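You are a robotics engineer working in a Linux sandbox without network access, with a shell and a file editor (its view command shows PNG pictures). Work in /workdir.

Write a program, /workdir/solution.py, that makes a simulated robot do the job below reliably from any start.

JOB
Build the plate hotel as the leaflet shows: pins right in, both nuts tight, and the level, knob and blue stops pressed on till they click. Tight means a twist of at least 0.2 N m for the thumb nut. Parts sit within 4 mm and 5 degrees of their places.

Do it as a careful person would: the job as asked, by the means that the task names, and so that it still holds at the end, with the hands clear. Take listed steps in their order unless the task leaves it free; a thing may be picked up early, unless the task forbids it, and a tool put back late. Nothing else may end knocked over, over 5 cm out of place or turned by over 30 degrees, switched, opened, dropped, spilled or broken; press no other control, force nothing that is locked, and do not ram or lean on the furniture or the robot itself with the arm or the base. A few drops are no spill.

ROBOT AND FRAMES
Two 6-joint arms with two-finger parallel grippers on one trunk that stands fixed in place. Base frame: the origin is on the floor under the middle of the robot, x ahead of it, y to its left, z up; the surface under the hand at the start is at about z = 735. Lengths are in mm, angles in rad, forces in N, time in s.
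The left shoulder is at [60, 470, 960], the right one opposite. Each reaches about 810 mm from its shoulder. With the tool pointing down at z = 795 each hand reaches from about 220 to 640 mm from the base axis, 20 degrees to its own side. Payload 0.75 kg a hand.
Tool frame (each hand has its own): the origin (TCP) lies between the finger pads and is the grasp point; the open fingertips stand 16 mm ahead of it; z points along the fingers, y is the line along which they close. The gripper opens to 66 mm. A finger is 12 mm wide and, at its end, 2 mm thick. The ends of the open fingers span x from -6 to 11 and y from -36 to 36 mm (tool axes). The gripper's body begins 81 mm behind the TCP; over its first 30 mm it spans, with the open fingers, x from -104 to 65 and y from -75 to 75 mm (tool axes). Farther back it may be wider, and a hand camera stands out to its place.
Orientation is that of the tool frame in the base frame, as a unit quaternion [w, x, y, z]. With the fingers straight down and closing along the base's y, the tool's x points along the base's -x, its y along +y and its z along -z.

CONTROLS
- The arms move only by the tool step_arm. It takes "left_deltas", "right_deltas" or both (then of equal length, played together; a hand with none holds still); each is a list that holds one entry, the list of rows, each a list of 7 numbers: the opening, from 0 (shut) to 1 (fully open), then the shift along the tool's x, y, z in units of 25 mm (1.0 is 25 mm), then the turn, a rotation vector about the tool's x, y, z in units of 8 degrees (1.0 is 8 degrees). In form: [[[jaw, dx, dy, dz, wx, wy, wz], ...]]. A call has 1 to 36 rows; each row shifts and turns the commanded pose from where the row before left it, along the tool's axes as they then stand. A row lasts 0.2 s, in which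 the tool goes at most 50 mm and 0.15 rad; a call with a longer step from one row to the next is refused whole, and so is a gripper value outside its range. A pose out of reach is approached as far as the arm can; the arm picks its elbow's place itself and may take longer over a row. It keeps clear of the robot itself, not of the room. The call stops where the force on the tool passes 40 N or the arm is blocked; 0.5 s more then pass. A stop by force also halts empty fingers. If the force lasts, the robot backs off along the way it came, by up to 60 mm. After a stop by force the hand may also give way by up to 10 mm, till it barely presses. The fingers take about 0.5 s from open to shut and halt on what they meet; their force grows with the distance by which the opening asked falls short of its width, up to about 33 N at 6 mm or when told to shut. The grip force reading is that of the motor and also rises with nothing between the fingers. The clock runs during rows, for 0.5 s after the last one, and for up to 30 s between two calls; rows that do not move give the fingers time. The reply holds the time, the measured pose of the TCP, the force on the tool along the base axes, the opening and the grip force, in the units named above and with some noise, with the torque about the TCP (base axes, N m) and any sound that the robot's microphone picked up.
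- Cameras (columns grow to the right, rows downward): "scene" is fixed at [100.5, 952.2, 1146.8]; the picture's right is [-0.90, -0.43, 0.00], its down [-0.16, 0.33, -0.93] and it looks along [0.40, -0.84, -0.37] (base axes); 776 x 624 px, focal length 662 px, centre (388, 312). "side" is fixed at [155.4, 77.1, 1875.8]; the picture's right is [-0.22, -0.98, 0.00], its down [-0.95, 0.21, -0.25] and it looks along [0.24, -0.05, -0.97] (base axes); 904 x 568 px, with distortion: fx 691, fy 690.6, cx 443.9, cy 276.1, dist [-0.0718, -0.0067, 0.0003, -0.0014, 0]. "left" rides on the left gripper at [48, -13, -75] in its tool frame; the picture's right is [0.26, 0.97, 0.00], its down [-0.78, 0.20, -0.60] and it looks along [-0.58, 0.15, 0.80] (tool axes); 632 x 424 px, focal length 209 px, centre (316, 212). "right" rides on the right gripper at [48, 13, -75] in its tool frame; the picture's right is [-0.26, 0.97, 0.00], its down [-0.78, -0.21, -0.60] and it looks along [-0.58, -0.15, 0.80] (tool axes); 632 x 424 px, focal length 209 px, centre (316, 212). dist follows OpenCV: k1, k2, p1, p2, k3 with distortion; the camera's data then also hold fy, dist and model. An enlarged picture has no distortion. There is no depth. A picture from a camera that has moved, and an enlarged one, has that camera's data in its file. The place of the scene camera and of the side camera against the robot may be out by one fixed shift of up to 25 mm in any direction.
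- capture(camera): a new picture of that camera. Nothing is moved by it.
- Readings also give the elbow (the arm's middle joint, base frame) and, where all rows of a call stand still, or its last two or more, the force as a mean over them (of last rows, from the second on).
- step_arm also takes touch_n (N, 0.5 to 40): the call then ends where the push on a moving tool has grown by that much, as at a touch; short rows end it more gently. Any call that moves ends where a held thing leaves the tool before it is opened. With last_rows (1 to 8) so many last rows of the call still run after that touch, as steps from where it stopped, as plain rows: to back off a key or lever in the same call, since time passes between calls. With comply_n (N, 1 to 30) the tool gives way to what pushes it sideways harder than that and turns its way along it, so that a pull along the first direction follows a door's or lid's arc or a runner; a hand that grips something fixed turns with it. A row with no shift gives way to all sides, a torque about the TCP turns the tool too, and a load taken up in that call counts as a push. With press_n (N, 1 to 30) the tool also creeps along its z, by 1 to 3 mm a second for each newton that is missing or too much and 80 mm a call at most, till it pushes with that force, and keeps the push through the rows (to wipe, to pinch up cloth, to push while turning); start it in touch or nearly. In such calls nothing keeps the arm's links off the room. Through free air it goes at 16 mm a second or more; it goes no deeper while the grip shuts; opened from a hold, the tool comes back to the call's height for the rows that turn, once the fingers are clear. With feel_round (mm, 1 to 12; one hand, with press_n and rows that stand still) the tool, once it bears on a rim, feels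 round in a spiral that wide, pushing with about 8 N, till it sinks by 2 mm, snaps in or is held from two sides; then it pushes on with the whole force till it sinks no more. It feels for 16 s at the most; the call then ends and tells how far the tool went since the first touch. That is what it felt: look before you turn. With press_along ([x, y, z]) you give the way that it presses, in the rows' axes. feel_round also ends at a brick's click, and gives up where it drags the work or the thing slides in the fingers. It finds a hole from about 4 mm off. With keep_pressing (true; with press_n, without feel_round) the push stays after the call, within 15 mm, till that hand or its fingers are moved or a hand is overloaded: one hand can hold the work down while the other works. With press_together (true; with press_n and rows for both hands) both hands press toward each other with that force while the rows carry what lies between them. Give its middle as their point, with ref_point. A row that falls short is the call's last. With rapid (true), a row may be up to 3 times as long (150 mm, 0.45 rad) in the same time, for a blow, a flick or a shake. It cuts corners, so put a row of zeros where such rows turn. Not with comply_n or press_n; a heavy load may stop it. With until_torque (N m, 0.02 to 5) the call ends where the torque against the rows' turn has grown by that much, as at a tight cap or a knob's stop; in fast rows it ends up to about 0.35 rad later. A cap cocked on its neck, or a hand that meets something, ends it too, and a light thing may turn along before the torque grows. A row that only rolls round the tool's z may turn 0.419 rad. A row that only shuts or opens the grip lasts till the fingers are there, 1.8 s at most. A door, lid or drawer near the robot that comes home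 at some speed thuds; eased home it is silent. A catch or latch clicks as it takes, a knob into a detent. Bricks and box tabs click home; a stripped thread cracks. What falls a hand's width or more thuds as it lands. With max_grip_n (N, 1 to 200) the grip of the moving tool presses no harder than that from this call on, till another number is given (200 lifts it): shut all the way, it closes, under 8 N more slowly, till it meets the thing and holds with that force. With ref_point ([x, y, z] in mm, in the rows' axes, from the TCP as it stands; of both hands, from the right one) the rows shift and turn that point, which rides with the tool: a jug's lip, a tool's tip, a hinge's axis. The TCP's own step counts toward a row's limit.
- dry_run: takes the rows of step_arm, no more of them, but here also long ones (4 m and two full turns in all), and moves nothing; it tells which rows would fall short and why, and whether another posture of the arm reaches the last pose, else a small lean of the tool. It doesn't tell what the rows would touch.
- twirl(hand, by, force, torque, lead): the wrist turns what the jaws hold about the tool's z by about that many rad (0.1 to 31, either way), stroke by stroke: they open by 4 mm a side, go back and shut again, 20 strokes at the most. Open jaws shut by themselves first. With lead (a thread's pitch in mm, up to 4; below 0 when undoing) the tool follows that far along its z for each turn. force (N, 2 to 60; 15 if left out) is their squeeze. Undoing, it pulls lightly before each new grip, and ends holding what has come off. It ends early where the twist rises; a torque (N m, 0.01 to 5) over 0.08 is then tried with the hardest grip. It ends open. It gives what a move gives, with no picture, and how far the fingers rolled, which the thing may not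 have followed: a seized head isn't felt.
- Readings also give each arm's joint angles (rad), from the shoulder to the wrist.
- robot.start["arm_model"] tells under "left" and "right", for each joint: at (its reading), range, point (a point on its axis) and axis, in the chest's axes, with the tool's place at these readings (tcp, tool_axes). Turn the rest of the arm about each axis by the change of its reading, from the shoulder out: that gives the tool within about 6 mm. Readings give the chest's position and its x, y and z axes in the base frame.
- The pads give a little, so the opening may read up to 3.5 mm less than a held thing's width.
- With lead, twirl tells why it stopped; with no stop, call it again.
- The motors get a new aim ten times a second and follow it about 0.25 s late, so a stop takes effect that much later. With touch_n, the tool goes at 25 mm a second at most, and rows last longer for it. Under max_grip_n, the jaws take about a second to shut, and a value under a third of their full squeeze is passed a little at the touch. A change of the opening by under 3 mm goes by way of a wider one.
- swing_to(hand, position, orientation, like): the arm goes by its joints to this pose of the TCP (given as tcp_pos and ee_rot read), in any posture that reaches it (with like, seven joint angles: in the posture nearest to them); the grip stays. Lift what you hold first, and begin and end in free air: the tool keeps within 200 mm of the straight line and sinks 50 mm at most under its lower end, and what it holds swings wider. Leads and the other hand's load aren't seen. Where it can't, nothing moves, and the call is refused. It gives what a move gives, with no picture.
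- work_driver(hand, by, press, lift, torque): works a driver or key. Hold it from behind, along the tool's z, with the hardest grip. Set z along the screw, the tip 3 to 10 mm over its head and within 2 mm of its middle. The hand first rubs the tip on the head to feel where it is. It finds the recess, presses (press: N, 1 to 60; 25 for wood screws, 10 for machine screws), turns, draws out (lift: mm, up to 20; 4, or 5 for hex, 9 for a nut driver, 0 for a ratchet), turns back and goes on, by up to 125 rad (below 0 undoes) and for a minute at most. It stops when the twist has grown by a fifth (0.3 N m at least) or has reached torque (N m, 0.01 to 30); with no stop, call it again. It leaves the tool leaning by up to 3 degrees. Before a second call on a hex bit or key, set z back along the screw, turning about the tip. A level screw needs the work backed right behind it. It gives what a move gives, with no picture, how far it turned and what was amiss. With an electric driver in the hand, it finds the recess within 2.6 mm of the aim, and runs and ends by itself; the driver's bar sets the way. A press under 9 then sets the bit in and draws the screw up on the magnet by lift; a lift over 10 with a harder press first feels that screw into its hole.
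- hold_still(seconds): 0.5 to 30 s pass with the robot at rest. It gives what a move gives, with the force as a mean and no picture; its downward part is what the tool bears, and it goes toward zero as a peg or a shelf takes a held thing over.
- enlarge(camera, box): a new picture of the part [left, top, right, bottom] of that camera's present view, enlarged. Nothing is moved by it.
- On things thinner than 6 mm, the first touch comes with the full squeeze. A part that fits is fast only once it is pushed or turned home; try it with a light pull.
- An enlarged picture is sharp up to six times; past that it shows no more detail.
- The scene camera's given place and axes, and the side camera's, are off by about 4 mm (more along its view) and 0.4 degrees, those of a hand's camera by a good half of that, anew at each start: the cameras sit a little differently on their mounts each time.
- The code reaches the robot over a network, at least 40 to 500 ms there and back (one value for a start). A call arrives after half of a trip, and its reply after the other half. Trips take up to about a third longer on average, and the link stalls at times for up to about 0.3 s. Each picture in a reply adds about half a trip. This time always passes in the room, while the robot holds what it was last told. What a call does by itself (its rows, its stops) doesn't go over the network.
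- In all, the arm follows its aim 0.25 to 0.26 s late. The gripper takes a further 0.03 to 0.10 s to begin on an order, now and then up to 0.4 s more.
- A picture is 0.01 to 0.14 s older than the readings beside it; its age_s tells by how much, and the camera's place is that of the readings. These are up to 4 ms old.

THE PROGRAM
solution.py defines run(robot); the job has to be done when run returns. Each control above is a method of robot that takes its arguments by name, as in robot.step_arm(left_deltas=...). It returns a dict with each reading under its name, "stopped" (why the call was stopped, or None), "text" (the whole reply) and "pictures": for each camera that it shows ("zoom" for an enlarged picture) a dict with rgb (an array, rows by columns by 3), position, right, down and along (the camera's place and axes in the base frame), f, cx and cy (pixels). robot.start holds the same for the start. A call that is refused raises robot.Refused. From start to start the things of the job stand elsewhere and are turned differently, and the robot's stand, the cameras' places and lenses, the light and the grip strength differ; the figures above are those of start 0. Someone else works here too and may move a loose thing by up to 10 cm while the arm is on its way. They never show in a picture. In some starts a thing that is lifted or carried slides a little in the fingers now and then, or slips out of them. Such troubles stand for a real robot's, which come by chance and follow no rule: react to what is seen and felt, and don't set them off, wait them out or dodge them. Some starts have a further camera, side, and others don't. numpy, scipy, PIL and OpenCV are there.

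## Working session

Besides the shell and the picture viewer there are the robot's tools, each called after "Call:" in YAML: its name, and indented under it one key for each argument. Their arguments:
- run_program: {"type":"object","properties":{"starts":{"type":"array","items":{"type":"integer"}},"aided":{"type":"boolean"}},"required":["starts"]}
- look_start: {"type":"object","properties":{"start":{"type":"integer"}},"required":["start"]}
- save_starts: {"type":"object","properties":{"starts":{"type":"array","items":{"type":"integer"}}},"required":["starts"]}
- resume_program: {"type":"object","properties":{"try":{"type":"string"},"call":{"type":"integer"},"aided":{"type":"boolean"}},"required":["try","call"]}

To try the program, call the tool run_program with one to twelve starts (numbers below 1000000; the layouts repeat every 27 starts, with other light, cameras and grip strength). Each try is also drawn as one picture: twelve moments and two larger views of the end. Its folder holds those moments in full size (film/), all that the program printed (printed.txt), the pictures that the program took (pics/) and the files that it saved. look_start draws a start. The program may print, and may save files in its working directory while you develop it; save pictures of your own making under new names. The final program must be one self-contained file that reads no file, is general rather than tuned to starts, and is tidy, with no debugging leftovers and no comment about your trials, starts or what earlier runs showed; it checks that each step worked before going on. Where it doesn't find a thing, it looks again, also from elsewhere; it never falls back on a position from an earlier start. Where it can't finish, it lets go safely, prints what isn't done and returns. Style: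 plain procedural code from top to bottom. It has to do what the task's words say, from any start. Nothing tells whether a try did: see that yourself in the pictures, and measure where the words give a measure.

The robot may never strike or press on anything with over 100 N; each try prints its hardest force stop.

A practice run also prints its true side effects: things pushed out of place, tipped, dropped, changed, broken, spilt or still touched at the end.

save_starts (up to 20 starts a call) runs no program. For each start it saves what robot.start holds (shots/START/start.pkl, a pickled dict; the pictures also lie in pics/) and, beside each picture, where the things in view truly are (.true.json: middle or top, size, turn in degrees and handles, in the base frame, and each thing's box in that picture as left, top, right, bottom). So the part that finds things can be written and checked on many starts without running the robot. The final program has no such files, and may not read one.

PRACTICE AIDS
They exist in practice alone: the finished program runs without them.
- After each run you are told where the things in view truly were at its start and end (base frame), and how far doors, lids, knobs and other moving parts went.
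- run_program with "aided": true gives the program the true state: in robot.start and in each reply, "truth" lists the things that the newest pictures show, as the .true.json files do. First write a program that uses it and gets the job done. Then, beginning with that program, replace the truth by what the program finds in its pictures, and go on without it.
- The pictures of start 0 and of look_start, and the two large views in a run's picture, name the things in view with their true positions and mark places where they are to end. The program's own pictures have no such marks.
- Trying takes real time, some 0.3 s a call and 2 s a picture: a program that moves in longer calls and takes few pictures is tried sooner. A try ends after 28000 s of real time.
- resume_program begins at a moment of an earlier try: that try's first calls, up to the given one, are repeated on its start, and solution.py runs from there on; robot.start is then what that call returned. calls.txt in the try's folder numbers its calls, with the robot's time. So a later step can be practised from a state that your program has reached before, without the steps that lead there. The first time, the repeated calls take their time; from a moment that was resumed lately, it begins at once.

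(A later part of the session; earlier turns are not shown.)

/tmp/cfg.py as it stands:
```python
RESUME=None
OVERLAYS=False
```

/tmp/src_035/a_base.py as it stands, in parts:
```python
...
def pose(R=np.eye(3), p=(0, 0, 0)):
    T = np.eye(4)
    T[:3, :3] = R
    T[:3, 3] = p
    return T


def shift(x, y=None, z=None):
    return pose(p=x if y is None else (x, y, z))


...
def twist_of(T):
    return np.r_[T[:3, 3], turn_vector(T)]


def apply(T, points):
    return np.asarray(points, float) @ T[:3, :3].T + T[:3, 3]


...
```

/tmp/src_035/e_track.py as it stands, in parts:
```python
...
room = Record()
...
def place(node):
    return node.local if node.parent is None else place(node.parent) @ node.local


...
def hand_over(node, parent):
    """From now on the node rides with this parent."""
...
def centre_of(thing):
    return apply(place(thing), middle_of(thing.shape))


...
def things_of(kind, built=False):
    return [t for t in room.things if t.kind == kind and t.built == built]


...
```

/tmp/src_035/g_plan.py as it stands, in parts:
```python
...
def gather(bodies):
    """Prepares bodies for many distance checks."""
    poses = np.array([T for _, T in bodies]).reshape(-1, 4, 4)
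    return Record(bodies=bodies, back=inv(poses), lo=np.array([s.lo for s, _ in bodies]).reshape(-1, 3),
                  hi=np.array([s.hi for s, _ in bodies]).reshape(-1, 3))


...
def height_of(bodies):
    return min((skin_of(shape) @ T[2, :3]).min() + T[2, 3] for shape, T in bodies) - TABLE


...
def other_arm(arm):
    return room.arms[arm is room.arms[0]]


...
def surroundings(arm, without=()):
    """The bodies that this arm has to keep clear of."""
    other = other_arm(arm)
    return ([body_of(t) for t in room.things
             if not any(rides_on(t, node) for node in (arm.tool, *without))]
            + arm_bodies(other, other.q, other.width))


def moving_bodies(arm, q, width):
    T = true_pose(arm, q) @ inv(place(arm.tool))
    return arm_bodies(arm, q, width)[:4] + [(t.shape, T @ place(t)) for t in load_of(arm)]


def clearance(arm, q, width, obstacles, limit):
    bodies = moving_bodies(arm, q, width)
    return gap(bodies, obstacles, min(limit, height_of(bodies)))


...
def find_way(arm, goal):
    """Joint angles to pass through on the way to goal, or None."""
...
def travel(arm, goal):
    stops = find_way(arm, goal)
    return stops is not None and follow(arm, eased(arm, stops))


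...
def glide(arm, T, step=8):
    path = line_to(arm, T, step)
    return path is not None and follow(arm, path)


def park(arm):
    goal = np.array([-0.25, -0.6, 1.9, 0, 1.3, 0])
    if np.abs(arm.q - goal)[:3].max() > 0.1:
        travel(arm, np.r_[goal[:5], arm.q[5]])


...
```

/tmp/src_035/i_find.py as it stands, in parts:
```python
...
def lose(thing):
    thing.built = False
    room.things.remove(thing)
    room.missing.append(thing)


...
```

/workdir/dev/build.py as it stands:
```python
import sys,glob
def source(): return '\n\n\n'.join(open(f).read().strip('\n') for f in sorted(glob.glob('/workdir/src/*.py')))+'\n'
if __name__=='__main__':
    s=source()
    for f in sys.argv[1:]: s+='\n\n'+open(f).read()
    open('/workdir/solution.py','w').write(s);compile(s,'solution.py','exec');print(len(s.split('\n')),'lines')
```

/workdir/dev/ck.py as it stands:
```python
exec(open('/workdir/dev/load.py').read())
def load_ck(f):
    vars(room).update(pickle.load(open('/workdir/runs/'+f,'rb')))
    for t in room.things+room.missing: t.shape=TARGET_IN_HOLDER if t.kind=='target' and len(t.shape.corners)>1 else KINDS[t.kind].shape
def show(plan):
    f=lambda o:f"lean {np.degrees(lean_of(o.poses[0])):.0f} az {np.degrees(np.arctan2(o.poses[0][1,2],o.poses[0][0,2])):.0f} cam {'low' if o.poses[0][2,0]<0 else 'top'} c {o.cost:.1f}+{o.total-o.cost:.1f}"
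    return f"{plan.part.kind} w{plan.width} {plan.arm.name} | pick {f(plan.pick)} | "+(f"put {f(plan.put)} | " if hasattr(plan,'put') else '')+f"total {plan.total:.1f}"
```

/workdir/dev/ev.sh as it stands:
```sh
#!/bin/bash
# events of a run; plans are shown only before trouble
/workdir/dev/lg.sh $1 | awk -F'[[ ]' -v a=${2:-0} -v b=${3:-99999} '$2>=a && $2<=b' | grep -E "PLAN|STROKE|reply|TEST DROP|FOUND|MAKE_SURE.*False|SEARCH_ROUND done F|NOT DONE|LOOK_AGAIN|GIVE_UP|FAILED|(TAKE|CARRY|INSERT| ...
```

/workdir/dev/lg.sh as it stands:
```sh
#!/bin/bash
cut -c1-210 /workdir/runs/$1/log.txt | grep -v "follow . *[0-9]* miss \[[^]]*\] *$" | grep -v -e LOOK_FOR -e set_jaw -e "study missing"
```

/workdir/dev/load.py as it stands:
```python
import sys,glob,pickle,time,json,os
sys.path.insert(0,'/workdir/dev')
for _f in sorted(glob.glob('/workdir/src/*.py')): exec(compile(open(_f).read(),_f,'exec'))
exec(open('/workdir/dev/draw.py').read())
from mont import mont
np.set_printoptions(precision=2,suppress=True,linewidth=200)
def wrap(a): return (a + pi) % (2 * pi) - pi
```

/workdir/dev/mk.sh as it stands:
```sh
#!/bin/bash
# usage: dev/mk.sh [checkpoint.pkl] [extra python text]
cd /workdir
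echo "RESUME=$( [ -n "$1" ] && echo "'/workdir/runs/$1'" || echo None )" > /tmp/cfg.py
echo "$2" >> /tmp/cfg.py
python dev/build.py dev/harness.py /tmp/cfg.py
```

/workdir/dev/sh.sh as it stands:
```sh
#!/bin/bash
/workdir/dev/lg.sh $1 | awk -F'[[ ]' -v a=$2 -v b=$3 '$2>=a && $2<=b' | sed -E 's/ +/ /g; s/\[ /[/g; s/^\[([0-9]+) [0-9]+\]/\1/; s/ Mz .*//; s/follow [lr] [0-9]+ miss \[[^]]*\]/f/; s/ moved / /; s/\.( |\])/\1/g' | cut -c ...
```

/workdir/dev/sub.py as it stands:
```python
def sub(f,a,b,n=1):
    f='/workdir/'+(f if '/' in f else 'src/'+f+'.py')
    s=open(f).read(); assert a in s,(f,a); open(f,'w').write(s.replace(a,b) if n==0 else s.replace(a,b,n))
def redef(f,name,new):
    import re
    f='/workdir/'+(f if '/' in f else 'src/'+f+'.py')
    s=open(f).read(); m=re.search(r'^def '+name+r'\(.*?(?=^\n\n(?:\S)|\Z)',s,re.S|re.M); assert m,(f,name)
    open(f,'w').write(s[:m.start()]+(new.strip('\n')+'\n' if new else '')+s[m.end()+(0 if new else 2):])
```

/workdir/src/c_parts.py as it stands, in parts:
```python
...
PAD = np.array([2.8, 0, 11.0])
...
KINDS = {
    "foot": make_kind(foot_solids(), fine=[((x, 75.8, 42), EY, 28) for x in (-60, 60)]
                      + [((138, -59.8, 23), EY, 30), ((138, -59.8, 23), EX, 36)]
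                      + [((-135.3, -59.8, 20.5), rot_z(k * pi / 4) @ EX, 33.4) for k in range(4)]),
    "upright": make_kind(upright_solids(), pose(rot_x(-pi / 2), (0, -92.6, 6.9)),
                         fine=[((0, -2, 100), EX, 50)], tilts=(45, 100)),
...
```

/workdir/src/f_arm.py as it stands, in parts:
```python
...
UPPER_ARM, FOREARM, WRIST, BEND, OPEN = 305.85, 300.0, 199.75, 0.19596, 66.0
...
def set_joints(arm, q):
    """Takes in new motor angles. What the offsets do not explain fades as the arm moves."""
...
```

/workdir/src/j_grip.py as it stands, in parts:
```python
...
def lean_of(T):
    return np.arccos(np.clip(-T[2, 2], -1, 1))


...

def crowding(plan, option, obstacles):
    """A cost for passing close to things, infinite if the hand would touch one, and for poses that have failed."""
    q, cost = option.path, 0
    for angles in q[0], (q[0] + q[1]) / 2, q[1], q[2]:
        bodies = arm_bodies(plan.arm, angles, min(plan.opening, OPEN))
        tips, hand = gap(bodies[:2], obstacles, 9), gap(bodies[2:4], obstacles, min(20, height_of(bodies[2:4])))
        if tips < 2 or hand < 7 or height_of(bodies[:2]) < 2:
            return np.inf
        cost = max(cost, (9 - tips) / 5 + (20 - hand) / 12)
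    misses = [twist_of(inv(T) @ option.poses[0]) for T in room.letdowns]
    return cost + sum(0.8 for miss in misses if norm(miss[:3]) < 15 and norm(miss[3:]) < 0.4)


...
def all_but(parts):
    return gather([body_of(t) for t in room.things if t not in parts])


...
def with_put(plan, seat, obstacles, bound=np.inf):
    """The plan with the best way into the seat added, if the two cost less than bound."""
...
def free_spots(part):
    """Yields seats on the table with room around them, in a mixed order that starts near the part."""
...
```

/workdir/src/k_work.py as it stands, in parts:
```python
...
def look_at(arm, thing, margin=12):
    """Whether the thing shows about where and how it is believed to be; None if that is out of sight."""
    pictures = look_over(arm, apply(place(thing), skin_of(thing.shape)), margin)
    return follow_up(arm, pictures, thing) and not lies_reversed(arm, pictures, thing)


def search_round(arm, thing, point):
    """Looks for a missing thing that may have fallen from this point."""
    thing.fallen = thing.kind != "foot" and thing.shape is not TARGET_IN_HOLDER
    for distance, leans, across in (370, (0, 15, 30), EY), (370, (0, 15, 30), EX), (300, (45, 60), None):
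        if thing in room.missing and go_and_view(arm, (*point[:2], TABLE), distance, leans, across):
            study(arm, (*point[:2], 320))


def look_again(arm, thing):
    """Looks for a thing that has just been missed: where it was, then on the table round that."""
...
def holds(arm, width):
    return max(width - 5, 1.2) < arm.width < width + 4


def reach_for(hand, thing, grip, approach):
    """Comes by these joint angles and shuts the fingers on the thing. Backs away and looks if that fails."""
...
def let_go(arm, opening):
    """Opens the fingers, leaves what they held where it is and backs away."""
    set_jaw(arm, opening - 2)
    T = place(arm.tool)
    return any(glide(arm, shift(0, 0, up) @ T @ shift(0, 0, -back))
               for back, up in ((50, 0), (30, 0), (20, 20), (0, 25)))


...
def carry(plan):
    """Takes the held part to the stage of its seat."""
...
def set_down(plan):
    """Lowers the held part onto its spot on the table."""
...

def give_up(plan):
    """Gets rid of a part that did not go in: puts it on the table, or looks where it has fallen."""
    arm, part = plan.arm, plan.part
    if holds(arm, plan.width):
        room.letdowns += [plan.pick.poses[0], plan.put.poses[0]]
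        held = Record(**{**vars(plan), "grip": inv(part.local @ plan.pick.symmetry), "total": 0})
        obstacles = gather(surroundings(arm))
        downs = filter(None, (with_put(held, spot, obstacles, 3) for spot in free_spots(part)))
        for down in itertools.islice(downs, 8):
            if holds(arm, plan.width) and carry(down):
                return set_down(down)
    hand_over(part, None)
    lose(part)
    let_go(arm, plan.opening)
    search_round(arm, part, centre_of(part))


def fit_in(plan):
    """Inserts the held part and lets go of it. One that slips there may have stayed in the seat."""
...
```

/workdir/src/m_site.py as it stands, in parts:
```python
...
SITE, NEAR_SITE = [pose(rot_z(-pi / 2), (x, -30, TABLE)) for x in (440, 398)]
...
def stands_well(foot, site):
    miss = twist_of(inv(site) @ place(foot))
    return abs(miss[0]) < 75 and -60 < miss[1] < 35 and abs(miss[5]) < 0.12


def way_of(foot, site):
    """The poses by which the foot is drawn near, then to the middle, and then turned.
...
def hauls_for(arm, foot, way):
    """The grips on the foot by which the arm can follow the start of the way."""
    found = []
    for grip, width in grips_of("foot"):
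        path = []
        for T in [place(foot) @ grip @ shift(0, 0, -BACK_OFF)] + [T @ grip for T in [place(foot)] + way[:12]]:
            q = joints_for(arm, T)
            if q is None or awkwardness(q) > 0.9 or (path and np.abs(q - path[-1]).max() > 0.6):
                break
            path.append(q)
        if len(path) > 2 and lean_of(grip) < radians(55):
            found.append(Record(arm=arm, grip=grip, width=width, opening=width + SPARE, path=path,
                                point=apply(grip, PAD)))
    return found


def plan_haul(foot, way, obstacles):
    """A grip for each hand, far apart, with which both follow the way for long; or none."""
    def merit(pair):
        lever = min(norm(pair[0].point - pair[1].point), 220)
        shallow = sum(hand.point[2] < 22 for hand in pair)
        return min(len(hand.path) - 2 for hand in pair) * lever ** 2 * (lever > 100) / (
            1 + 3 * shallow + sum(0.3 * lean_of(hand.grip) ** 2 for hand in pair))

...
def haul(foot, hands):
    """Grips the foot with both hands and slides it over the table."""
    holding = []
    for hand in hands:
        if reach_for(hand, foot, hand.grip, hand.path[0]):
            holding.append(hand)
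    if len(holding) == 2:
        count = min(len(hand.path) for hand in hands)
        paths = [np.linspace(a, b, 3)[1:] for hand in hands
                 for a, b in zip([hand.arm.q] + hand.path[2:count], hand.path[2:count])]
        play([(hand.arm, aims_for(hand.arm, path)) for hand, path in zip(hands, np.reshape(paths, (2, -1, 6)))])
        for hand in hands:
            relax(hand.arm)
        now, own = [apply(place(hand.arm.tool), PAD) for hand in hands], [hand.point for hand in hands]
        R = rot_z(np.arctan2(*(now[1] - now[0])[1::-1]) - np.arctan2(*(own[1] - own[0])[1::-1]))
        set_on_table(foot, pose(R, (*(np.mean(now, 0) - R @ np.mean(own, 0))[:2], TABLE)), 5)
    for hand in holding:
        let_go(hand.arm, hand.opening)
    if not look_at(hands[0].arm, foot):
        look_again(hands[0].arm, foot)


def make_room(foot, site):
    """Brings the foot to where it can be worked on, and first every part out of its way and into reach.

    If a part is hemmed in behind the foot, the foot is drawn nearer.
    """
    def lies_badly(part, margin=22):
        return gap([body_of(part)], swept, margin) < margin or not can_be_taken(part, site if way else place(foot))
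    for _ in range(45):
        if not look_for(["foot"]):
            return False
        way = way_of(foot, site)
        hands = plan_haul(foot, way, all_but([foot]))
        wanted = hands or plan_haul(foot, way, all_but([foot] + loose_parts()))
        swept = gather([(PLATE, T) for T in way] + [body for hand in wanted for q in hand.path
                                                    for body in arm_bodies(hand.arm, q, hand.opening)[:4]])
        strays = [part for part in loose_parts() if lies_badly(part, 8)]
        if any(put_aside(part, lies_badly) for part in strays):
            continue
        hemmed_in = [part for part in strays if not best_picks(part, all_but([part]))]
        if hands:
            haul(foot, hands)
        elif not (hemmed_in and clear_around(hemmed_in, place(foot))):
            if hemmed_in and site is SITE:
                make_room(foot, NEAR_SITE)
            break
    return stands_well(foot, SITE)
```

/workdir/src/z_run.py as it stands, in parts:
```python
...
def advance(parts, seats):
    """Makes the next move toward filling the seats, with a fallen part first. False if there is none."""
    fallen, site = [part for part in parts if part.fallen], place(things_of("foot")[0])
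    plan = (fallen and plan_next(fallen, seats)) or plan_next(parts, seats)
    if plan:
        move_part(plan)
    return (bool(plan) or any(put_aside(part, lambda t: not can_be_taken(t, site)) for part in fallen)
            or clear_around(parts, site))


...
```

```bash
cd /workdir; cat > /tmp/t1.py <<'E'
exec(open('/workdir/dev/ck.py').read())
load_ck('036_start65/ck_441.pkl')
foot=things_of('foot')[0]
way=way_of(foot,SITE)
hands=plan_haul(foot,way,all_but([foot]))
for a in room.arms: print(a.name,a.q.round(2),place(a.tool)[:3,3].round())
for h in hands:
    a=h.arm;a.jaw=min(h.opening,OPEN)
    print(a.name,h.path[0].round(2),find_way(a,h.path[0]) is not None, clearance(a,h.path[0],a.jaw,gather(surroundings(a)),30),clearance(a,a.q,a.jaw,gather(surroundings(a)),30))
    o=other_arm(a);q=o.q;set_joints(o,np.array([-0.25, -0.6, 1.9, 0, 1.3, 0]))
    print(' parked other',find_way(a,h.path[0]) is not None);set_joints(o,q)
E
python /tmp/t1.py
```

```text
left [ 0.94  0.78  1.23 -0.6   1.11  1.57] [455.  85. 829.]
right [ 0.96  0.55  1.63 -0.09  0.96 -0.94] [ 329. -110.  815.]
left [ 1.3   0.75  1.4  -0.86  1.25  2.05] False -0.9137414721113686 17.655820924073
 parked other True
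right [ 0.89  0.91  1.27 -1.38  0.42  1.64] False 9.073530351415485 30
 parked other True
```

```bash
cd /workdir; cp -r src /tmp/src_036; cat > /tmp/e1.py <<'E'
exec(open('/workdir/dev/sub.py').read())
sub('j_grip','''    misses = [twist_of(inv(T) @ option.poses[0]) for T in room.letdowns]
    return cost + sum(0.8 for miss in misses if norm(miss[:3]) < 15 and norm(miss[3:]) < 0.4)
''','''    return cost + 0.8 * letdowns_at(option.poses[0])
''')
sub('j_grip','''def crowding(plan''','''def letdowns_at(T):
    """How often the tool has failed at about this pose."""
    misses = [twist_of(inv(other) @ T) for other in room.letdowns]
    return sum(norm(miss[:3]) < 15 and norm(miss[3:]) < 0.4 for miss in misses)


def crowding(plan''')
sub('m_site','''                                point=apply(grip, PAD)))''','''                                point=apply(grip, PAD), letdowns=letdowns_at(place(foot) @ grip)))''')
sub('m_site','''            1 + 3 * shallow + sum(0.3 * lean_of(hand.grip) ** 2 for hand in pair))''','''            1 + 3 * shallow + sum(0.3 * lean_of(hand.grip) ** 2 + 2 * hand.letdowns for hand in pair))''')
sub('m_site','''    holding = []
    for hand in hands:
        if reach_for(hand, foot, hand.grip, hand.path[0]):
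            holding.append(hand)
''','''    park(hands[1].arm)
    holding = list(itertools.takewhile(lambda hand: reach_for(hand, foot, hand.grip, hand.path[0]), hands))
''')
sub('m_site','''    for hand in holding:
        let_go(hand.arm, hand.opening)
''','''    room.letdowns += [place(foot) @ hand.grip for hand in hands[:len(holding) + 1] if not holds(hand.arm, hand.width)]
    for hand in holding:
        let_go(hand.arm, hand.opening)
''')
sub('m_site','''    for _ in range(45):''','''    for _ in range(60):''')
sub('m_site','''            break
    return stands_well(foot, SITE)''','''            break
    foot.site = place(foot)
    return stands_well(foot, SITE)''')
redef('k_work','give_up','''def give_up(plan):
    """Gets rid of a part that did not go in: puts it on a free spot, or else back, and looks how it lies."""
    arm, part = plan.arm, plan.part
    if holds(arm, plan.width):
        room.letdowns += [plan.pick.poses[0], plan.put.poses[0]]
        grip = shift(4 * KINDS[part.kind].rest[2, :3]) @ inv(part.local @ plan.pick.symmetry)
        held, obstacles = Record(**{**vars(plan), "grip": grip, "total": 0}), gather(surroundings(arm))
        downs = filter(None, (with_put(held, spot, obstacles, 3) for spot in free_spots(part)))
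        for down in itertools.islice(downs, 8):
            if holds(arm, plan.width) and carry(down):
                return set_down(down)
    if holds(arm, plan.width) and travel(arm, plan.pick.path[2]):
        glide(arm, shift(0, 0, 3 - height_of(moving_bodies(arm, arm.q, plan.opening))) @ place(arm.tool))
    hand_over(part, None)
    lose(part)
    let_go(arm, plan.opening)
    search_round(arm, part, centre_of(part))
''')
sub('k_work','''        give_up(plan)
        look_again(plan.arm, things_of("foot")[0])''','''        if look_at(plan.arm, plan.seat.parent) is False:
            look_again(plan.arm, things_of("foot")[0])
        give_up(plan)''')
E
python /tmp/e1.py; cat src/e_track.py | sed -n 1,111p
```

```text
# ---------------------------------------------------------------- where everything is
# Arms, cameras and things are nodes of a tree; each has a pose in its parent. One Kalman
# filter holds the errors of all these poses, six for a node. An arm's are its joint offsets.

room = Record()


def adjoint(T):
    A = np.kron(np.eye(2), T[:3, :3])
    A[:3, 3:] = np.cross(T[:3, 3], T[:3, :3].T).T
    return A


def spread_at(frame, spread):
    """The covariance of a twist whose deviations are given in another frame of the same body."""
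    A = adjoint(frame) * spread
    return A @ A.T


def add_node(parent, local, spread, **more):
    count = len(room.cov)
    node = Record(slot=slice(count, count + 6), parent=parent, local=local, basis=np.eye(6), offsets=None)
    vars(node).update(more)
    room.cov = np.pad(room.cov, (0, 6))
    room.cov[node.slot, node.slot] = np.diag(np.square(spread))
    room.nodes.append(node)
    return node


def place(node):
    return node.local if node.parent is None else place(node.parent) @ node.local


def rates(node):
    """How the node's twist, in its own frame, depends on the filter's errors."""
    if node is None:
        return np.zeros((6, len(room.cov)))
    J = adjoint(inv(node.local)) @ rates(node.parent)
    J[:, node.slot] += node.basis
    return J


def relative(node, base):
    """The node's pose as seen from base, and the rates of that pose."""
    Z = place(node) if base is None else inv(place(base)) @ place(node)
    return Z, rates(node) - adjoint(inv(Z)) @ rates(base)


def correct(H, S, change, cov):
    """Takes in that the quantity with rates H and covariance S changed and now has this covariance."""
    gain = room.cov @ H.T @ inv(S)
    errors = gain @ change
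    room.cov = room.cov - gain @ (S - cov) @ gain.T
    room.cov = (room.cov + room.cov.T) / 2
    for node in room.nodes:
        if node.offsets is None:
            node.local = node.local @ twist_pose(errors[node.slot])
        else:
            node.offsets = node.offsets + errors[node.slot]
            node.local = tool_pose(node, node.q + node.offsets)


def measure(node, base, Z, noise):
    """Takes in that the node stands at Z in base, give or take the covariance noise."""
    believed, H = relative(node, base)
    S = H @ room.cov @ H.T + noise
    correct(H, S, twist_of(inv(believed) @ Z), np.zeros((6, 6)))


def loosen(node, noise, kept=1.0):
    """Lets the node's own pose stray by the covariance noise; kept is the share that it remembers."""
    room.cov[node.slot] *= kept
    room.cov[:, node.slot] *= kept
    room.cov[node.slot, node.slot] += noise


def hand_over(node, parent):
    """From now on the node rides with this parent."""
    local, H = relative(node, parent)
    A = np.eye(len(room.cov))
    A[node.slot] = H
    room.cov = A @ room.cov @ A.T
    node.parent, node.local = parent, local


def add_thing(kind, parent, local, spread=(0,) * 6):
    thing = add_node(parent, local, spread, kind=kind, shape=KINDS[kind].shape, built=False, fast=False,
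                     fallen=False, home=None)
    room.things.append(thing)
    return thing


def body_of(thing):
    return thing.shape, place(thing)


def centre_of(thing):
    return apply(place(thing), middle_of(thing.shape))


def upright_frame(thing):
    """The frame at the thing's middle that has the room's axes, in the thing's own frame."""
    return pose(place(thing)[:3, :3].T, middle_of(thing.shape))


def things_of(kind, built=False):
    return [t for t in room.things if t.kind == kind and t.built == built]


def rides_on(thing, node):
    return thing is not None and (thing is node or rides_on(thing.parent, node))
```

```bash
cd /workdir; cat > /tmp/e1.py <<'E'
exec(open('/workdir/dev/sub.py').read())
sub('z_run','''    fallen, site = [part for part in parts if part.fallen], place(things_of("foot")[0])
''','''    fallen, foot = [part for part in parts if part.fallen], things_of("foot")[0]
    site = place(foot)
    if norm(site[:3, 3] - foot.site[:3, 3]) > 20:
        make_room(foot, SITE)
        return True
''')
E
python /tmp/e1.py; bash dev/ev.sh 036_start64 0 330; grep -E "HAUL" runs/036_start64/log.txt | cut -c1-150
```

```text
  ok 32:ASID
56 PLAN ASIDE nut@[598 -94] right -> [601 -171 735] t 2.2
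     62 glide FAILED
     66 TAKE False
  ok 66:ASID 89:ASID 112:ASID
159 PLAN upright@[496 -323] right -> [474 -94 749] t 0.5
     185 SEARCH_ROUND done False
     185 GIVE_UP None
     205 SEARCH_ROUND done False
     205 LOOK_AGAIN None
     220 FOUND upright [559 -142 760] up [-0 -0 1] yaw -94
     223 FOUND upright [558 -142 761] up [-0 -0 1] yaw -94
  ok 249:upri 272:upri
301 PLAN upright@[471 268] left -> [527 42 749] t 0.6
[134 283]  HAUL from [455. -34.] -90.0 [(array([-60.,  76.]), 4, np.float64(22.0)), (array([138., -60.]), 4, np.float64(0.0))]
[159 321]  HAULED to [401. -31.] -93.0
```

```bash
cd /workdir; bash dev/sh.sh 036_start64 56 68; grep -E "PLAN" runs/036_start64/log.txt | cut -c1-200 | head -24
```

```text
56 see nut True [0.2 -0.2 0.6] 0.0 n 78 0.78/53/1 0.78/53/1 0.79/54/1
56 PLAN ASIDE nut@[598 -94] right -> [601 -171 735] | pick lean 22 az 0 cam top c 1.5+0.6 | put lean 23 az -6 cam top c 0.0+0.1 | total 2.2
61 see nut True [1.9 2 2.3] 0.3 n 52 0.94/39/6 0.88/39/4 0.88/39/4
62 glide FAILED
66 see nut True [0.3 0.6 0.6] 0.1 n 49 0.82/36/1 0.84/36/1 0.84/36/1
66 GRASP False
66 TAKE False
66 PLAN ASIDE stop@[683 -340] right -> [622 -276 735] | pick lean 22 az 15 cam low c 0.1+0.0 | put lean 23 az 18 cam low c 0.0+0.0 | total 0
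[32 112]  PLAN ASIDE nut@[619.  53.] left -> [656. 153. 735.] | pick lean 37 az -60 cam low c 1.4+0.4 | put lean 38 az -42 cam low c 0.1+0.0 | total 2.0
[56 153]  PLAN ASIDE nut@[598. -94.] right -> [ 601. -171.  735.] | pick lean 22 az 0 cam top c 1.5+0.6 | put lean 23 az -6 cam top c 0.0+0.1 | total 2.2
[66 177]  PLAN ASIDE stop@[ 683. -340.] right -> [ 622. -276.  735.] | pick lean 22 az 15 cam low c 0.1+0.0 | put lean 23 az 18 cam low c 0.0+0.0 | total 0.1
[89 210]  PLAN ASIDE bar@[272. -20.] left -> [592. 253. 735.] | pick lean 0 az 124 cam low c 0.0+0.0 | put lean 0 az 0 cam top c 0.1+0.0 | total 0.1
[112 252]  PLAN ASIDE pin@[ 284. -200.] right -> [ 414. -471.  743.] | pick lean 0 az -114 cam low c 0.0+0.0 | put lean 0 az 0 cam top c 0.0+0.0 | total 0.0
[159 321]  PLAN upright@[ 496. -323.] right -> [474. -94. 749.] | pick lean 22 az 94 cam low c 0.2+0.0 | put lean 68 az -3 cam top c 0.2+0.0 | total 0.5 0.2s
[249 487]  PLAN upright@[ 558. -141.] right -> [ 546. -226.  742.] | pick lean 7 az -0 cam low c 0.1+1.4 | put lean 8 az -94 cam low c 0.0+0.0 | total 1.5 0.3s
[272 519]  PLAN upright@[ 541. -329.] right -> [525. -78. 749.] | pick lean 23 az 85 cam low c 0.2+0.0 | put lean 68 az -1 cam top c 0.2+0.0 | total 0.5 0.1s
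[301 560]  PLAN upright@[471. 268.] left -> [527.  42. 749.] | pick lean 22 az -86 cam low c 0.2+0.0 | put lean 68 az -2 cam top c 0.2+0.0 | total 0.6 0.0s
[332 606]  PLAN pin@[ 418. -473.] right -> [ 420. -378.  743.] | pick lean 0 az -104 cam top c 0.0+0.0 | put lean 0 az 0 cam top c 0.0+0.0 | total 0.0 0.4s
[354 641]  PLAN pin@[ 421. -376.] right -> [509. -77. 769.] | pick lean 38 az -176 cam top c 0.4+0.1 | put lean 38 az -1 cam top c 0.1+0.9 | total 1.8 0.0s
[387 682]  PLAN pin@[257. 124.] left -> [376. 330. 743.] | pick lean 8 az -177 cam low c 0.0+0.9 | put lean 8 az 54 cam low c 0.0+1.2 | total 2.1 0.1s
[409 719]  PLAN pin@[380. 331.] left -> [512.  43. 769.] | pick lean 38 az -126 cam top c 0.3+0.1 | put lean 38 az -2 cam top c 0.1+0.9 | total 1.6 0.1s
[441 762]  PLAN bar@[588. 256.] left -> [471. 353. 735.] | pick lean 0 az 78 cam top c 0.1+0.0 | put lean 0 az 0 cam top c 0.0+0.0 | total 0.1 0.8s
[463 791]  PLAN bar@[473. 353.] left -> [523. -17. 935.] | pick lean 45 az -83 cam low c 0.5+0.3 | put lean 45 az -91 cam low c 0.7+0.0 | total 3.3 0.3s
[593 919]  PLAN nut@[660. 153.] left -> [528.  43. 951.] | pick lean 37 az -42 cam low c 0.4+0.0 | put lean 37 az -47 cam low c 0.0+0.0 | total 1.1 0.2s
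[731 1199]  PLAN None 0.5s
```

```bash
cd /workdir; bash dev/mk.sh "" "OVERLAYS=False"; python -c "import ast;ast.parse(open('solution.py').read())"
```

```text
2603 lines
```

Call:
run_program:
  starts: [81,91,92,96,100,101,57,58]

```text
start 81: the program ran to its end; ended at 2247 s after 1305 calls; force stops 0; side effects: none; picture: runs/040_start81/film.png
truly, at the start (base frame, mm): hotel foot middle [496.0, 23.0, 762.0], turned 0.0 degrees; slotted upright middle [485.0, 379.0, 747.0], turned 0.0 degrees; locking pin middle [395.0, 165.0, 743.0], turned -81.0 degrees; plate nest middle [350.0, 304.0, 755.0], turned 75.0 degrees; plate nest middle [342.0, 467.0, 755.0], turned -63.0 degrees; slotted upright middle [487.0, -219.0, 747.0], turned -177.0 degrees; locking pin middle [255.0, -59.0, 743.0], turned -90.0 degrees; plate nest middle [319.0, -156.0, 755.0], turned -83.0 degrees; plate nest middle [365.0, -389.0, 755.0], turned -15.0 degrees; tie bar middle [266.0, 68.0, 746.0], turned -113.0 degrees; target post middle [609.0, -380.0, 764.0], turned -157.0 degrees; camera target middle [675.0, -259.0, 771.0], turned -3.0 degrees; thumb nut middle [627.0, 176.0, 744.0], turned 24.0 degrees; plate stop middle [621.0, 338.0, 744.0], turned -179.0 degrees; plate stop middle [645.0, 428.0, 744.0], turned -71.0 degrees; thumb nut middle [588.0, -141.0, 744.0], turned 70.0 degrees
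truly, at the end (base frame, mm): hotel foot middle [442.0, -25.0, 762.0], turned -84.0 degrees; slotted upright middle [505.0, 41.0, 853.0], turned -85.0 degrees; locking pin middle [496.0, 40.0, 768.0], turned -84.0 degrees; plate nest middle [418.0, 33.0, 816.0], turned -85.0 degrees; plate nest middle [417.0, 33.0, 886.0], turned -85.0 degrees; slotted upright middle [517.0, -78.0, 853.0], turned -85.0 degrees; locking pin middle [507.0, -79.0, 768.0], turned -84.0 degrees; plate nest middle [430.0, -85.0, 816.0], turned -85.0 degrees; plate nest middle [429.0, -86.0, 886.0], turned -85.0 degrees; tie bar middle [514.0, -18.0, 945.0], turned 97.0 degrees; target post middle [396.0, -168.0, 778.0], turned -85.0 degrees; camera target middle [395.0, -168.0, 823.0], turned 95.0 degrees; thumb nut middle [508.0, 41.0, 953.0], turned 3.0 degrees; plate stop middle [344.0, 26.0, 833.0], turned 7.0 degrees; plate stop middle [342.0, 26.0, 903.0], turned 96.0 degrees; thumb nut middle [520.0, -77.0, 953.0], turned 24.0 degrees
calls 1305 t 2246 built 19

start 91: the program ran to its end; ended at 1700 s after 1002 calls; force stops 0; side effects: none; picture: runs/040_start91/film.png
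truly, at the start (base frame, mm): hotel foot middle [455.0, -30.0, 762.0], turned -90.0 degrees; slotted upright middle [474.0, 270.0, 747.0], turned 4.0 degrees; locking pin middle [259.0, 128.0, 743.0], turned -87.0 degrees; plate nest middle [320.0, 214.0, 755.0], turned -90.0 degrees; plate nest middle [304.0, 407.0, 755.0], turned 178.0 degrees; slotted upright middle [494.0, -319.0, 747.0], turned -177.0 degrees; locking pin middle [284.0, -197.0, 743.0], turned -117.0 degrees; plate nest middle [328.0, -296.0, 755.0], turned -95.0 degrees; plate nest middle [333.0, -487.0, 755.0], turned 22.0 degrees; tie bar middle [273.0, -16.0, 746.0], turned -104.0 degrees; target post middle [761.0, -331.0, 764.0], turned -50.0 degrees; camera target middle [576.0, -485.0, 771.0], turned 23.0 degrees; thumb nut middle [621.0, 56.0, 744.0], turned 81.0 degrees; plate stop middle [538.0, 257.0, 744.0], turned -8.0 degrees; plate stop middle [543.0, 318.0, 744.0], turned -113.0 degrees; thumb nut middle [599.0, -91.0, 744.0], turned 32.0 degrees
truly, at the end (base frame, mm): hotel foot middle [403.0, -29.0, 762.0], turned -93.0 degrees; slotted upright middle [475.0, 27.0, 853.0], turned -93.0 degrees; locking pin middle [466.0, 27.0, 768.0], turned -92.0 degrees; plate nest middle [387.0, 32.0, 886.0], turned -93.0 degrees; plate nest middle [388.0, 32.0, 816.0], turned -93.0 degrees; slotted upright middle [469.0, -93.0, 853.0], turned -93.0 degrees; locking pin middle [459.0, -93.0, 768.0], turned -92.0 degrees; plate nest middle [380.0, -87.0, 886.0], turned -93.0 degrees; plate nest middle [382.0, -88.0, 816.0], turned -93.0 degrees; tie bar middle [475.0, -33.0, 945.0], turned -93.0 degrees; target post middle [336.0, -164.0, 778.0], turned -93.0 degrees; camera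 target middle [336.0, -164.0, 823.0], turned 87.0 degrees; thumb nut middle [478.0, 26.0, 953.0], turned 36.0 degrees; plate stop middle [313.0, 36.0, 833.0], turned 155.0 degrees; plate stop middle [312.0, 36.0, 903.0], turned 10.0 degrees; thumb nut middle [472.0, -93.0, 953.0], turned -53.0 degrees
calls 1002 t 1700 built 19

start 92: the program ran to its end; ended at 1729 s after 1144 calls; force stops 0; side effects: none; picture: runs/040_start92/film.png
truly, at the start (base frame, mm): hotel foot middle [595.0, -73.0, 762.0], turned 1.0 degrees; slotted upright middle [471.0, 286.0, 747.0], turned -2.0 degrees; locking pin middle [356.0, 185.0, 743.0], turned -122.0 degrees; plate nest middle [438.0, 94.0, 755.0], turned -90.0 degrees; plate nest middle [335.0, 337.0, 755.0], turned -26.0 degrees; slotted upright middle [493.0, -332.0, 747.0], turned -174.0 degrees; locking pin middle [261.0, -181.0, 743.0], turned -88.0 degrees; plate nest middle [331.0, -280.0, 755.0], turned -93.0 degrees; plate nest middle [314.0, -455.0, 755.0], turned -2.0 degrees; tie bar middle [289.0, -56.0, 746.0], turned 52.0 degrees; target post middle [541.0, -499.0, 764.0], turned 96.0 degrees; camera target middle [450.0, -517.0, 771.0], turned 10.0 degrees; thumb nut middle [616.0, 124.0, 744.0], turned 24.0 degrees; plate stop middle [560.0, 192.0, 744.0], turned 42.0 degrees; plate stop middle [605.0, 183.0, 744.0], turned 179.0 degrees; thumb nut middle [608.0, -252.0, 744.0], turned -131.0 degrees
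truly, at the end (base frame, mm): hotel foot middle [437.0, -38.0, 762.0], turned -89.0 degrees; slotted upright middle [505.0, 23.0, 853.0], turned -89.0 degrees; locking pin middle [496.0, 23.0, 768.0], turned -87.0 degrees; plate nest middle [417.0, 22.0, 886.0], turned -89.0 degrees; plate nest middle [418.0, 22.0, 816.0], turned -89.0 degrees; slotted upright middle [507.0, -96.0, 853.0], turned -89.0 degrees; locking pin middle [497.0, -97.0, 768.0], turned -88.0 degrees; plate nest middle [419.0, -98.0, 886.0], turned -89.0 degrees; plate nest middle [420.0, -97.0, 816.0], turned -89.0 degrees; tie bar middle [508.0, -37.0, 945.0], turned 91.0 degrees; target post middle [380.0, -176.0, 778.0], turned 91.0 degrees; camera target middle [380.0, -176.0, 823.0], turned 91.0 degrees; thumb nut middle [508.0, 23.0, 953.0], turned -16.0 degrees; plate stop middle [343.0, 20.0, 833.0], turned -31.0 degrees; plate stop middle [342.0, 20.0, 903.0], turned 139.0 degrees; thumb nut middle [510.0, -96.0, 953.0], turned -128.0 degrees
calls 1144 t 1729 built 19

start 96: the program ran to its end; ended at 1902 s after 1236 calls; force stops 0; side effects: none; picture: runs/040_start96/film.png
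truly, at the start (base frame, mm): hotel foot middle [624.0, -98.0, 762.0], turned 172.0 degrees; slotted upright middle [470.0, 298.0, 747.0], turned -1.0 degrees; locking pin middle [404.0, 108.0, 743.0], turned -81.0 degrees; plate nest middle [323.0, 198.0, 755.0], turned -93.0 degrees; plate nest middle [335.0, 442.0, 755.0], turned -28.0 degrees; slotted upright middle [506.0, -342.0, 747.0], turned -175.0 degrees; locking pin middle [282.0, -183.0, 743.0], turned -129.0 degrees; plate nest middle [317.0, -300.0, 755.0], turned -90.0 degrees; plate nest middle [366.0, -469.0, 755.0], turned -153.0 degrees; tie bar middle [378.0, -25.0, 746.0], turned -94.0 degrees; target post middle [715.0, -456.0, 764.0], turned -68.0 degrees; camera target middle [497.0, -496.0, 771.0], turned 2.0 degrees; thumb nut middle [563.0, 187.0, 744.0], turned 81.0 degrees; plate stop middle [546.0, 92.0, 744.0], turned -157.0 degrees; plate stop middle [615.0, 300.0, 744.0], turned -24.0 degrees; thumb nut middle [610.0, -251.0, 744.0], turned -112.0 degrees
truly, at the end (base frame, mm): hotel foot middle [435.0, -29.0, 762.0], turned -91.0 degrees; slotted upright middle [506.0, 29.0, 853.0], turned -91.0 degrees; locking pin middle [496.0, 29.0, 768.0], turned -89.0 degrees; plate nest middle [418.0, 30.0, 816.0], turned -91.0 degrees; plate nest middle [417.0, 31.0, 886.0], turned -91.0 degrees; slotted upright middle [503.0, -91.0, 853.0], turned -91.0 degrees; locking pin middle [493.0, -91.0, 768.0], turned -90.0 degrees; plate nest middle [414.0, -89.0, 886.0], turned -91.0 degrees; plate nest middle [416.0, -89.0, 816.0], turned -91.0 degrees; tie bar middle [506.0, -32.0, 945.0], turned 89.0 degrees; target post middle [372.0, -166.0, 778.0], turned -92.0 degrees; camera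 target middle [372.0, -166.0, 823.0], turned 88.0 degrees; thumb nut middle [508.0, 29.0, 953.0], turned 64.0 degrees; plate stop middle [342.0, 32.0, 903.0], turned 179.0 degrees; plate stop middle [343.0, 32.0, 833.0], turned -95.0 degrees; thumb nut middle [506.0, -91.0, 953.0], turned -146.0 degrees
calls 1236 t 1902 built 19

start 100: the program ran to its end; ended at 2154 s after 1310 calls; force stops 0; side effects: none; picture: runs/040_start100/film.png
truly, at the start (base frame, mm): hotel foot middle [469.0, 8.0, 762.0], turned 172.0 degrees; slotted upright middle [433.0, 383.0, 747.0], turned -2.0 degrees; locking pin middle [280.0, 211.0, 743.0], turned -106.0 degrees; plate nest middle [282.0, 310.0, 755.0], turned -89.0 degrees; plate nest middle [283.0, 524.0, 755.0], turned 118.0 degrees; slotted upright middle [435.0, -239.0, 747.0], turned 180.0 degrees; locking pin middle [239.0, -65.0, 743.0], turned -80.0 degrees; plate nest middle [291.0, -177.0, 755.0], turned -91.0 degrees; plate nest middle [298.0, -347.0, 755.0], turned -66.0 degrees; tie bar middle [255.0, 60.0, 746.0], turned -95.0 degrees; target post middle [524.0, -453.0, 764.0], turned -113.0 degrees; camera target middle [577.0, -373.0, 771.0], turned 9.0 degrees; thumb nut middle [461.0, 217.0, 744.0], turned 66.0 degrees; plate stop middle [547.0, 206.0, 744.0], turned -147.0 degrees; plate stop middle [527.0, 311.0, 744.0], turned 19.0 degrees; thumb nut middle [515.0, -171.0, 744.0], turned -84.0 degrees
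truly, at the end (base frame, mm): hotel foot middle [451.0, -34.0, 762.0], turned -96.0 degrees; slotted upright middle [526.0, 17.0, 853.0], turned -96.0 degrees; locking pin middle [517.0, 19.0, 768.0], turned -97.0 degrees; plate nest middle [438.0, 28.0, 886.0], turned -96.0 degrees; plate nest middle [439.0, 27.0, 816.0], turned -96.0 degrees; slotted upright middle [513.0, -101.0, 853.0], turned -96.0 degrees; locking pin middle [503.0, -100.0, 768.0], turned -98.0 degrees; plate nest middle [426.0, -91.0, 816.0], turned -96.0 degrees; plate nest middle [425.0, -92.0, 886.0], turned -96.0 degrees; tie bar middle [522.0, -42.0, 945.0], turned -96.0 degrees; target post middle [377.0, -165.0, 778.0], turned -96.0 degrees; camera target middle [377.0, -165.0, 823.0], turned 84.0 degrees; thumb nut middle [529.0, 17.0, 953.0], turned 72.0 degrees; plate stop middle [364.0, 36.0, 903.0], turned 173.0 degrees; plate stop middle [365.0, 35.0, 833.0], turned -22.0 degrees; thumb nut middle [516.0, -102.0, 953.0], turned -8.0 degrees
calls 1310 t 2154 built 19

start 101: the program ran to its end; ended at 989 s after 592 calls; force stops 0; side effects: none; picture: runs/040_start101/film.png
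truly, at the start (base frame, mm): hotel foot middle [525.0, -15.0, 762.0], turned 92.0 degrees; slotted upright middle [482.0, 276.0, 747.0], turned -2.0 degrees; locking pin middle [349.0, 94.0, 743.0], turned -106.0 degrees; plate nest middle [346.0, 241.0, 755.0], turned -87.0 degrees; plate nest middle [341.0, 405.0, 755.0], turned 140.0 degrees; slotted upright middle [487.0, -327.0, 747.0], turned -180.0 degrees; locking pin middle [283.0, -176.0, 743.0], turned -84.0 degrees; plate nest middle [322.0, -259.0, 755.0], turned -89.0 degrees; plate nest middle [343.0, -404.0, 755.0], turned -108.0 degrees; tie bar middle [314.0, -66.0, 746.0], turned -58.0 degrees; target post middle [511.0, -529.0, 764.0], turned -48.0 degrees; camera target middle [647.0, -500.0, 771.0], turned -9.0 degrees; thumb nut middle [568.0, 206.0, 744.0], turned -85.0 degrees; plate stop middle [663.0, 90.0, 744.0], turned 130.0 degrees; plate stop middle [591.0, 268.0, 744.0], turned 166.0 degrees; thumb nut middle [713.0, -163.0, 744.0], turned -34.0 degrees
truly, at the end (base frame, mm): hotel foot middle [444.0, -25.0, 762.0], turned -90.0 degrees; slotted upright middle [513.0, 35.0, 853.0], turned -89.0 degrees; locking pin middle [503.0, 35.0, 768.0], turned -89.0 degrees; plate nest middle [346.0, 241.0, 755.0], turned -87.0 degrees; plate nest middle [341.0, 405.0, 755.0], turned 140.0 degrees; slotted upright middle [514.0, -85.0, 853.0], turned -90.0 degrees; locking pin middle [504.0, -84.0, 768.0], turned -90.0 degrees; plate nest middle [343.0, -282.0, 755.0], turned -121.0 degrees; plate nest middle [343.0, -404.0, 755.0], turned -108.0 degrees; tie bar middle [534.0, -348.0, 748.0], turned 134.0 degrees; target post middle [511.0, -529.0, 764.0], turned -48.0 degrees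; camera target middle [647.0, -500.0, 771.0], turned -9.0 degrees; thumb nut middle [568.0, 206.0, 744.0], turned -85.0 degrees; plate stop middle [663.0, 90.0, 744.0], turned 130.0 degrees; plate stop middle [591.0, 268.0, 744.0], turned 166.0 degrees; thumb nut middle [713.0, -163.0, 744.0], turned -34.0 degrees
Not done: tie bar and the steps after it.
calls 592 t 988 built 4

start 57: the program ran to its end; ended at 1563 s after 1065 calls; force stops 0; side effects: none; picture: runs/040_start57/film.png
truly, at the start (base frame, mm): hotel foot middle [455.0, -30.0, 762.0], turned -90.0 degrees; slotted upright middle [485.0, 281.0, 747.0], turned 6.0 degrees; locking pin middle [278.0, 101.0, 743.0], turned -68.0 degrees; plate nest middle [334.0, 262.0, 755.0], turned -82.0 degrees; plate nest middle [365.0, 478.0, 755.0], turned 88.0 degrees; slotted upright middle [478.0, -333.0, 747.0], turned 178.0 degrees; locking pin middle [270.0, -159.0, 743.0], turned -100.0 degrees; plate nest middle [324.0, -268.0, 755.0], turned -100.0 degrees; plate nest middle [345.0, -476.0, 755.0], turned -36.0 degrees; tie bar middle [272.0, -45.0, 746.0], turned -109.0 degrees; target post middle [743.0, -216.0, 764.0], turned -5.0 degrees; camera target middle [569.0, -467.0, 771.0], turned -13.0 degrees; thumb nut middle [621.0, 176.0, 744.0], turned -64.0 degrees; plate stop middle [574.0, 201.0, 744.0], turned -3.0 degrees; plate stop middle [565.0, 267.0, 744.0], turned -21.0 degrees; thumb nut middle [590.0, -247.0, 744.0], turned 53.0 degrees
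truly, at the end (base frame, mm): hotel foot middle [461.0, -27.0, 762.0], turned -92.0 degrees; slotted upright middle [533.0, 30.0, 853.0], turned -92.0 degrees; locking pin middle [523.0, 30.0, 768.0], turned -92.0 degrees; plate nest middle [444.0, 33.0, 886.0], turned -92.0 degrees; plate nest middle [445.0, 33.0, 816.0], turned -92.0 degrees; slotted upright middle [528.0, -89.0, 853.0], turned -92.0 degrees; locking pin middle [518.0, -89.0, 768.0], turned -94.0 degrees; plate nest middle [439.0, -86.0, 886.0], turned -92.0 degrees; plate nest middle [440.0, -86.0, 816.0], turned -92.0 degrees; tie bar middle [533.0, -30.0, 945.0], turned 88.0 degrees; target post middle [395.0, -163.0, 778.0], turned 88.0 degrees; camera target middle [395.0, -163.0, 823.0], turned 88.0 degrees; thumb nut middle [536.0, 30.0, 953.0], turned -126.0 degrees; plate stop middle [369.0, 37.0, 903.0], turned -113.0 degrees; plate stop middle [371.0, 36.0, 833.0], turned -56.0 degrees; thumb nut middle [531.0, -90.0, 953.0], turned 4.0 degrees
calls 1065 t 1563 built 19

start 58: the program ran to its end; ended at 1719 s after 990 calls; force stops 0; side effects: none; picture: runs/040_start58/film.png
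truly, at the start (base frame, mm): hotel foot middle [455.0, -30.0, 762.0], turned -90.0 degrees; slotted upright middle [481.0, 298.0, 747.0], turned -10.0 degrees; locking pin middle [305.0, 153.0, 743.0], turned -110.0 degrees; plate nest middle [324.0, 246.0, 755.0], turned -97.0 degrees; plate nest middle [325.0, 445.0, 755.0], turned -62.0 degrees; slotted upright middle [485.0, -339.0, 747.0], turned 180.0 degrees; locking pin middle [292.0, -170.0, 743.0], turned -80.0 degrees; plate nest middle [338.0, -276.0, 755.0], turned -99.0 degrees; plate nest middle [343.0, -453.0, 755.0], turned 77.0 degrees; tie bar middle [270.0, -44.0, 746.0], turned -71.0 degrees; target post middle [649.0, -155.0, 764.0], turned 139.0 degrees; camera target middle [669.0, -485.0, 771.0], turned -30.0 degrees; thumb nut middle [605.0, 167.0, 744.0], turned -45.0 degrees; plate stop middle [550.0, 256.0, 744.0], turned -95.0 degrees; plate stop middle [560.0, 206.0, 744.0], turned 173.0 degrees; thumb nut middle [680.0, -249.0, 744.0], turned 10.0 degrees
truly, at the end (base frame, mm): hotel foot middle [456.0, -30.0, 762.0], turned -90.0 degrees; slotted upright middle [524.0, 30.0, 853.0], turned -90.0 degrees; locking pin middle [515.0, 29.0, 768.0], turned -88.0 degrees; plate nest middle [437.0, 30.0, 816.0], turned -90.0 degrees; plate nest middle [436.0, 30.0, 886.0], turned -90.0 degrees; slotted upright middle [525.0, -90.0, 853.0], turned -90.0 degrees; locking pin middle [515.0, -89.0, 768.0], turned -92.0 degrees; plate nest middle [436.0, -89.0, 886.0], turned -90.0 degrees; plate nest middle [437.0, -90.0, 816.0], turned -90.0 degrees; tie bar middle [527.0, -30.0, 945.0], turned -89.0 degrees; target post middle [396.0, -168.0, 778.0], turned 90.0 degrees; camera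 target middle [397.0, -167.0, 823.0], turned 90.0 degrees; thumb nut middle [527.0, 30.0, 953.0], turned -107.0 degrees; plate stop middle [362.0, 30.0, 833.0], turned 104.0 degrees; plate stop middle [361.0, 30.0, 903.0], turned 67.0 degrees; thumb nut middle [528.0, -90.0, 953.0], turned 27.0 degrees
calls 990 t 1719 built 19
```

```bash
cd /workdir; bash dev/ev.sh 040_start101 | cut -c1-150 | head -70
```

```text
  ok 32:ASID 53:ASID 74:ASID 96:ASID 118:ASID 140:ASID 259:upri 292:upri 324:pin@ 344:pin@ 375:pin@ 399:pin@
431 PLAN bar@[557 -342] right -> [538 -331 735] t 0.0
     441 reply ['stopped in row 13 (right hand): the held thing left the tool']
     441 travel FAILED
     441 CARRY False
     449 FOUND bar [532 -352 748] up [-0 0.1 1 ] yaw 135
     452 FOUND bar [532 -354 741] up [0.1 -0 1 ] yaw -44
     452 GIVE_UP None
452 PLAN bar@[532 -354] right -> [514 -28 935] t 3.5
     484 SEARCH_ROUND done False
     484 LOOK_AGAIN None
     484 TAKE False
     490 FOUND bar [194 -255 742] up [0 -0 1] yaw 90
     493 MAKE_SURE bar False
     512 FOUND bar [198 257 750] up [0 0 1] yaw -90
     515 MAKE_SURE bar False
     534 FOUND bar [193 -175 737] up [0 0 1] yaw -90
     537 MAKE_SURE bar False
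     566 FOUND bar [195 117 739] up [-0 0 1] yaw -91
     569 MAKE_SURE bar False
     592 CHECKPOINT 592 end
  ok
```

```bash
cd /workdir; for s in 81 91 92 96 100 57 58; do echo == $s; bash dev/ev.sh 040_start$s | cut -c1-130 | grep -v "^  ok" | grep -v -E "target@|end$" | head -40; done
```

```text
== 81
53 PLAN ASIDE upright@[479 -228] right -> [240 -429 742] t 0.6
     60 reply ['stopped in row 7 (right hand): the held thing left the tool']
     60 glide FAILED
     63 CARRY False
     68 FOUND upright [475 -228 746] up [-0 -0 1] yaw -179
     71 FOUND upright [476 -229 747] up [-0 -0 1] yaw -179
     71 GIVE_UP None
93 PLAN ASIDE bar@[257 61] left -> [563 309 735] t 0.0
     105 reply ['stopped in row 1 (left hand): the held thing left the tool']
     105 CARRY False
     110 FOUND bar [256 64 745] up [-0 0 1] yaw -113
     113 FOUND bar [257 65 745] up [-0 -0 1] yaw 67
     113 GIVE_UP None
175 PLAN ASIDE nut@[580 -150] right -> [450 -298 735] t 0.1
     215 reply ['stopped in row 25 (right hand): the held thing left the tool']
247 PLAN upright@[270 -302] right -> [514 -85 749] t 0.7
     270 LOOK_AGAIN None
     288 FOUND upright [260 -378 746] up [-0 -0 1] yaw 5
     291 FOUND upright [261 -379 746] up [0 -0 1] yaw 5
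     291 LOOK_AGAIN None
     291 GIVE_UP None
462 PLAN bar@[562 317] left -> [508 -25 935] t 2.7
     511 PUSH_HOME False
736 PLAN nut@[622 168] left -> [504 35 951] t 1.0
     765 PUSH_HOME False
== 91
480 STROKE right 20 14.999999999999996
     564 glide FAILED
== 92
96 PLAN ASIDE pin@[263 -179] right -> [397 -380 743] t 0.2
     136 reply ['stopped in row 15 (right hand): the held thing left the tool']
== 96
830 PLAN nest@[299 241] left -> [424 30 799] t 0.7
     857 PUSH_HOME False
988 PLAN nest@[340 443] left -> [424 30 869] t 0.7
     1015 PUSH_HOME False
== 100
120 PLAN ASIDE nut@[515 -168] right -> [396 -270 735] t 0.0
     128 FOUND nut [418 -169 744] up [-0 0 1] yaw 0
     128 LOOK_AGAIN None
     128 TAKE False
150 PLAN ASIDE stop@[572 -188] right -> [601 -205 735] t 0.1
     220 reply ['left hand out of reach, approached as far as the arm can: row 8 (row 8: the arm would meet']
     220 travel FAILED
     238 reply ['stopped in row 15 (left hand): the held thing left the tool']
     254 FOUND foot [446 -39 762] up [-0 0 1] yaw -112
     254 LOOK_AGAIN None
     270 reply ['stopped in row 7 (left hand): the held thing left the tool']
     281 LOOK_AGAIN None
     295 reply ['stopped in row 7 (left hand): the held thing left the tool']
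     306 LOOK_AGAIN None
1112 PLAN nest@[409 295] left -> [437 30 869] t 0.6
     1136 PUSH_HOME False
== 57
224 PLAN bar@[490 -461] right -> [541 -34 934] t 2.1
     251 PUSH_HOME False
391 PLAN nut@[640 170] left -> [544 26 952] t 1.1
     417 PUSH_HOME False
815 PLAN nest@[332 -270] right -> [452 -88 869] t 1.1
     842 PUSH_HOME False
     857 PUSH_HOME False
== 58
```

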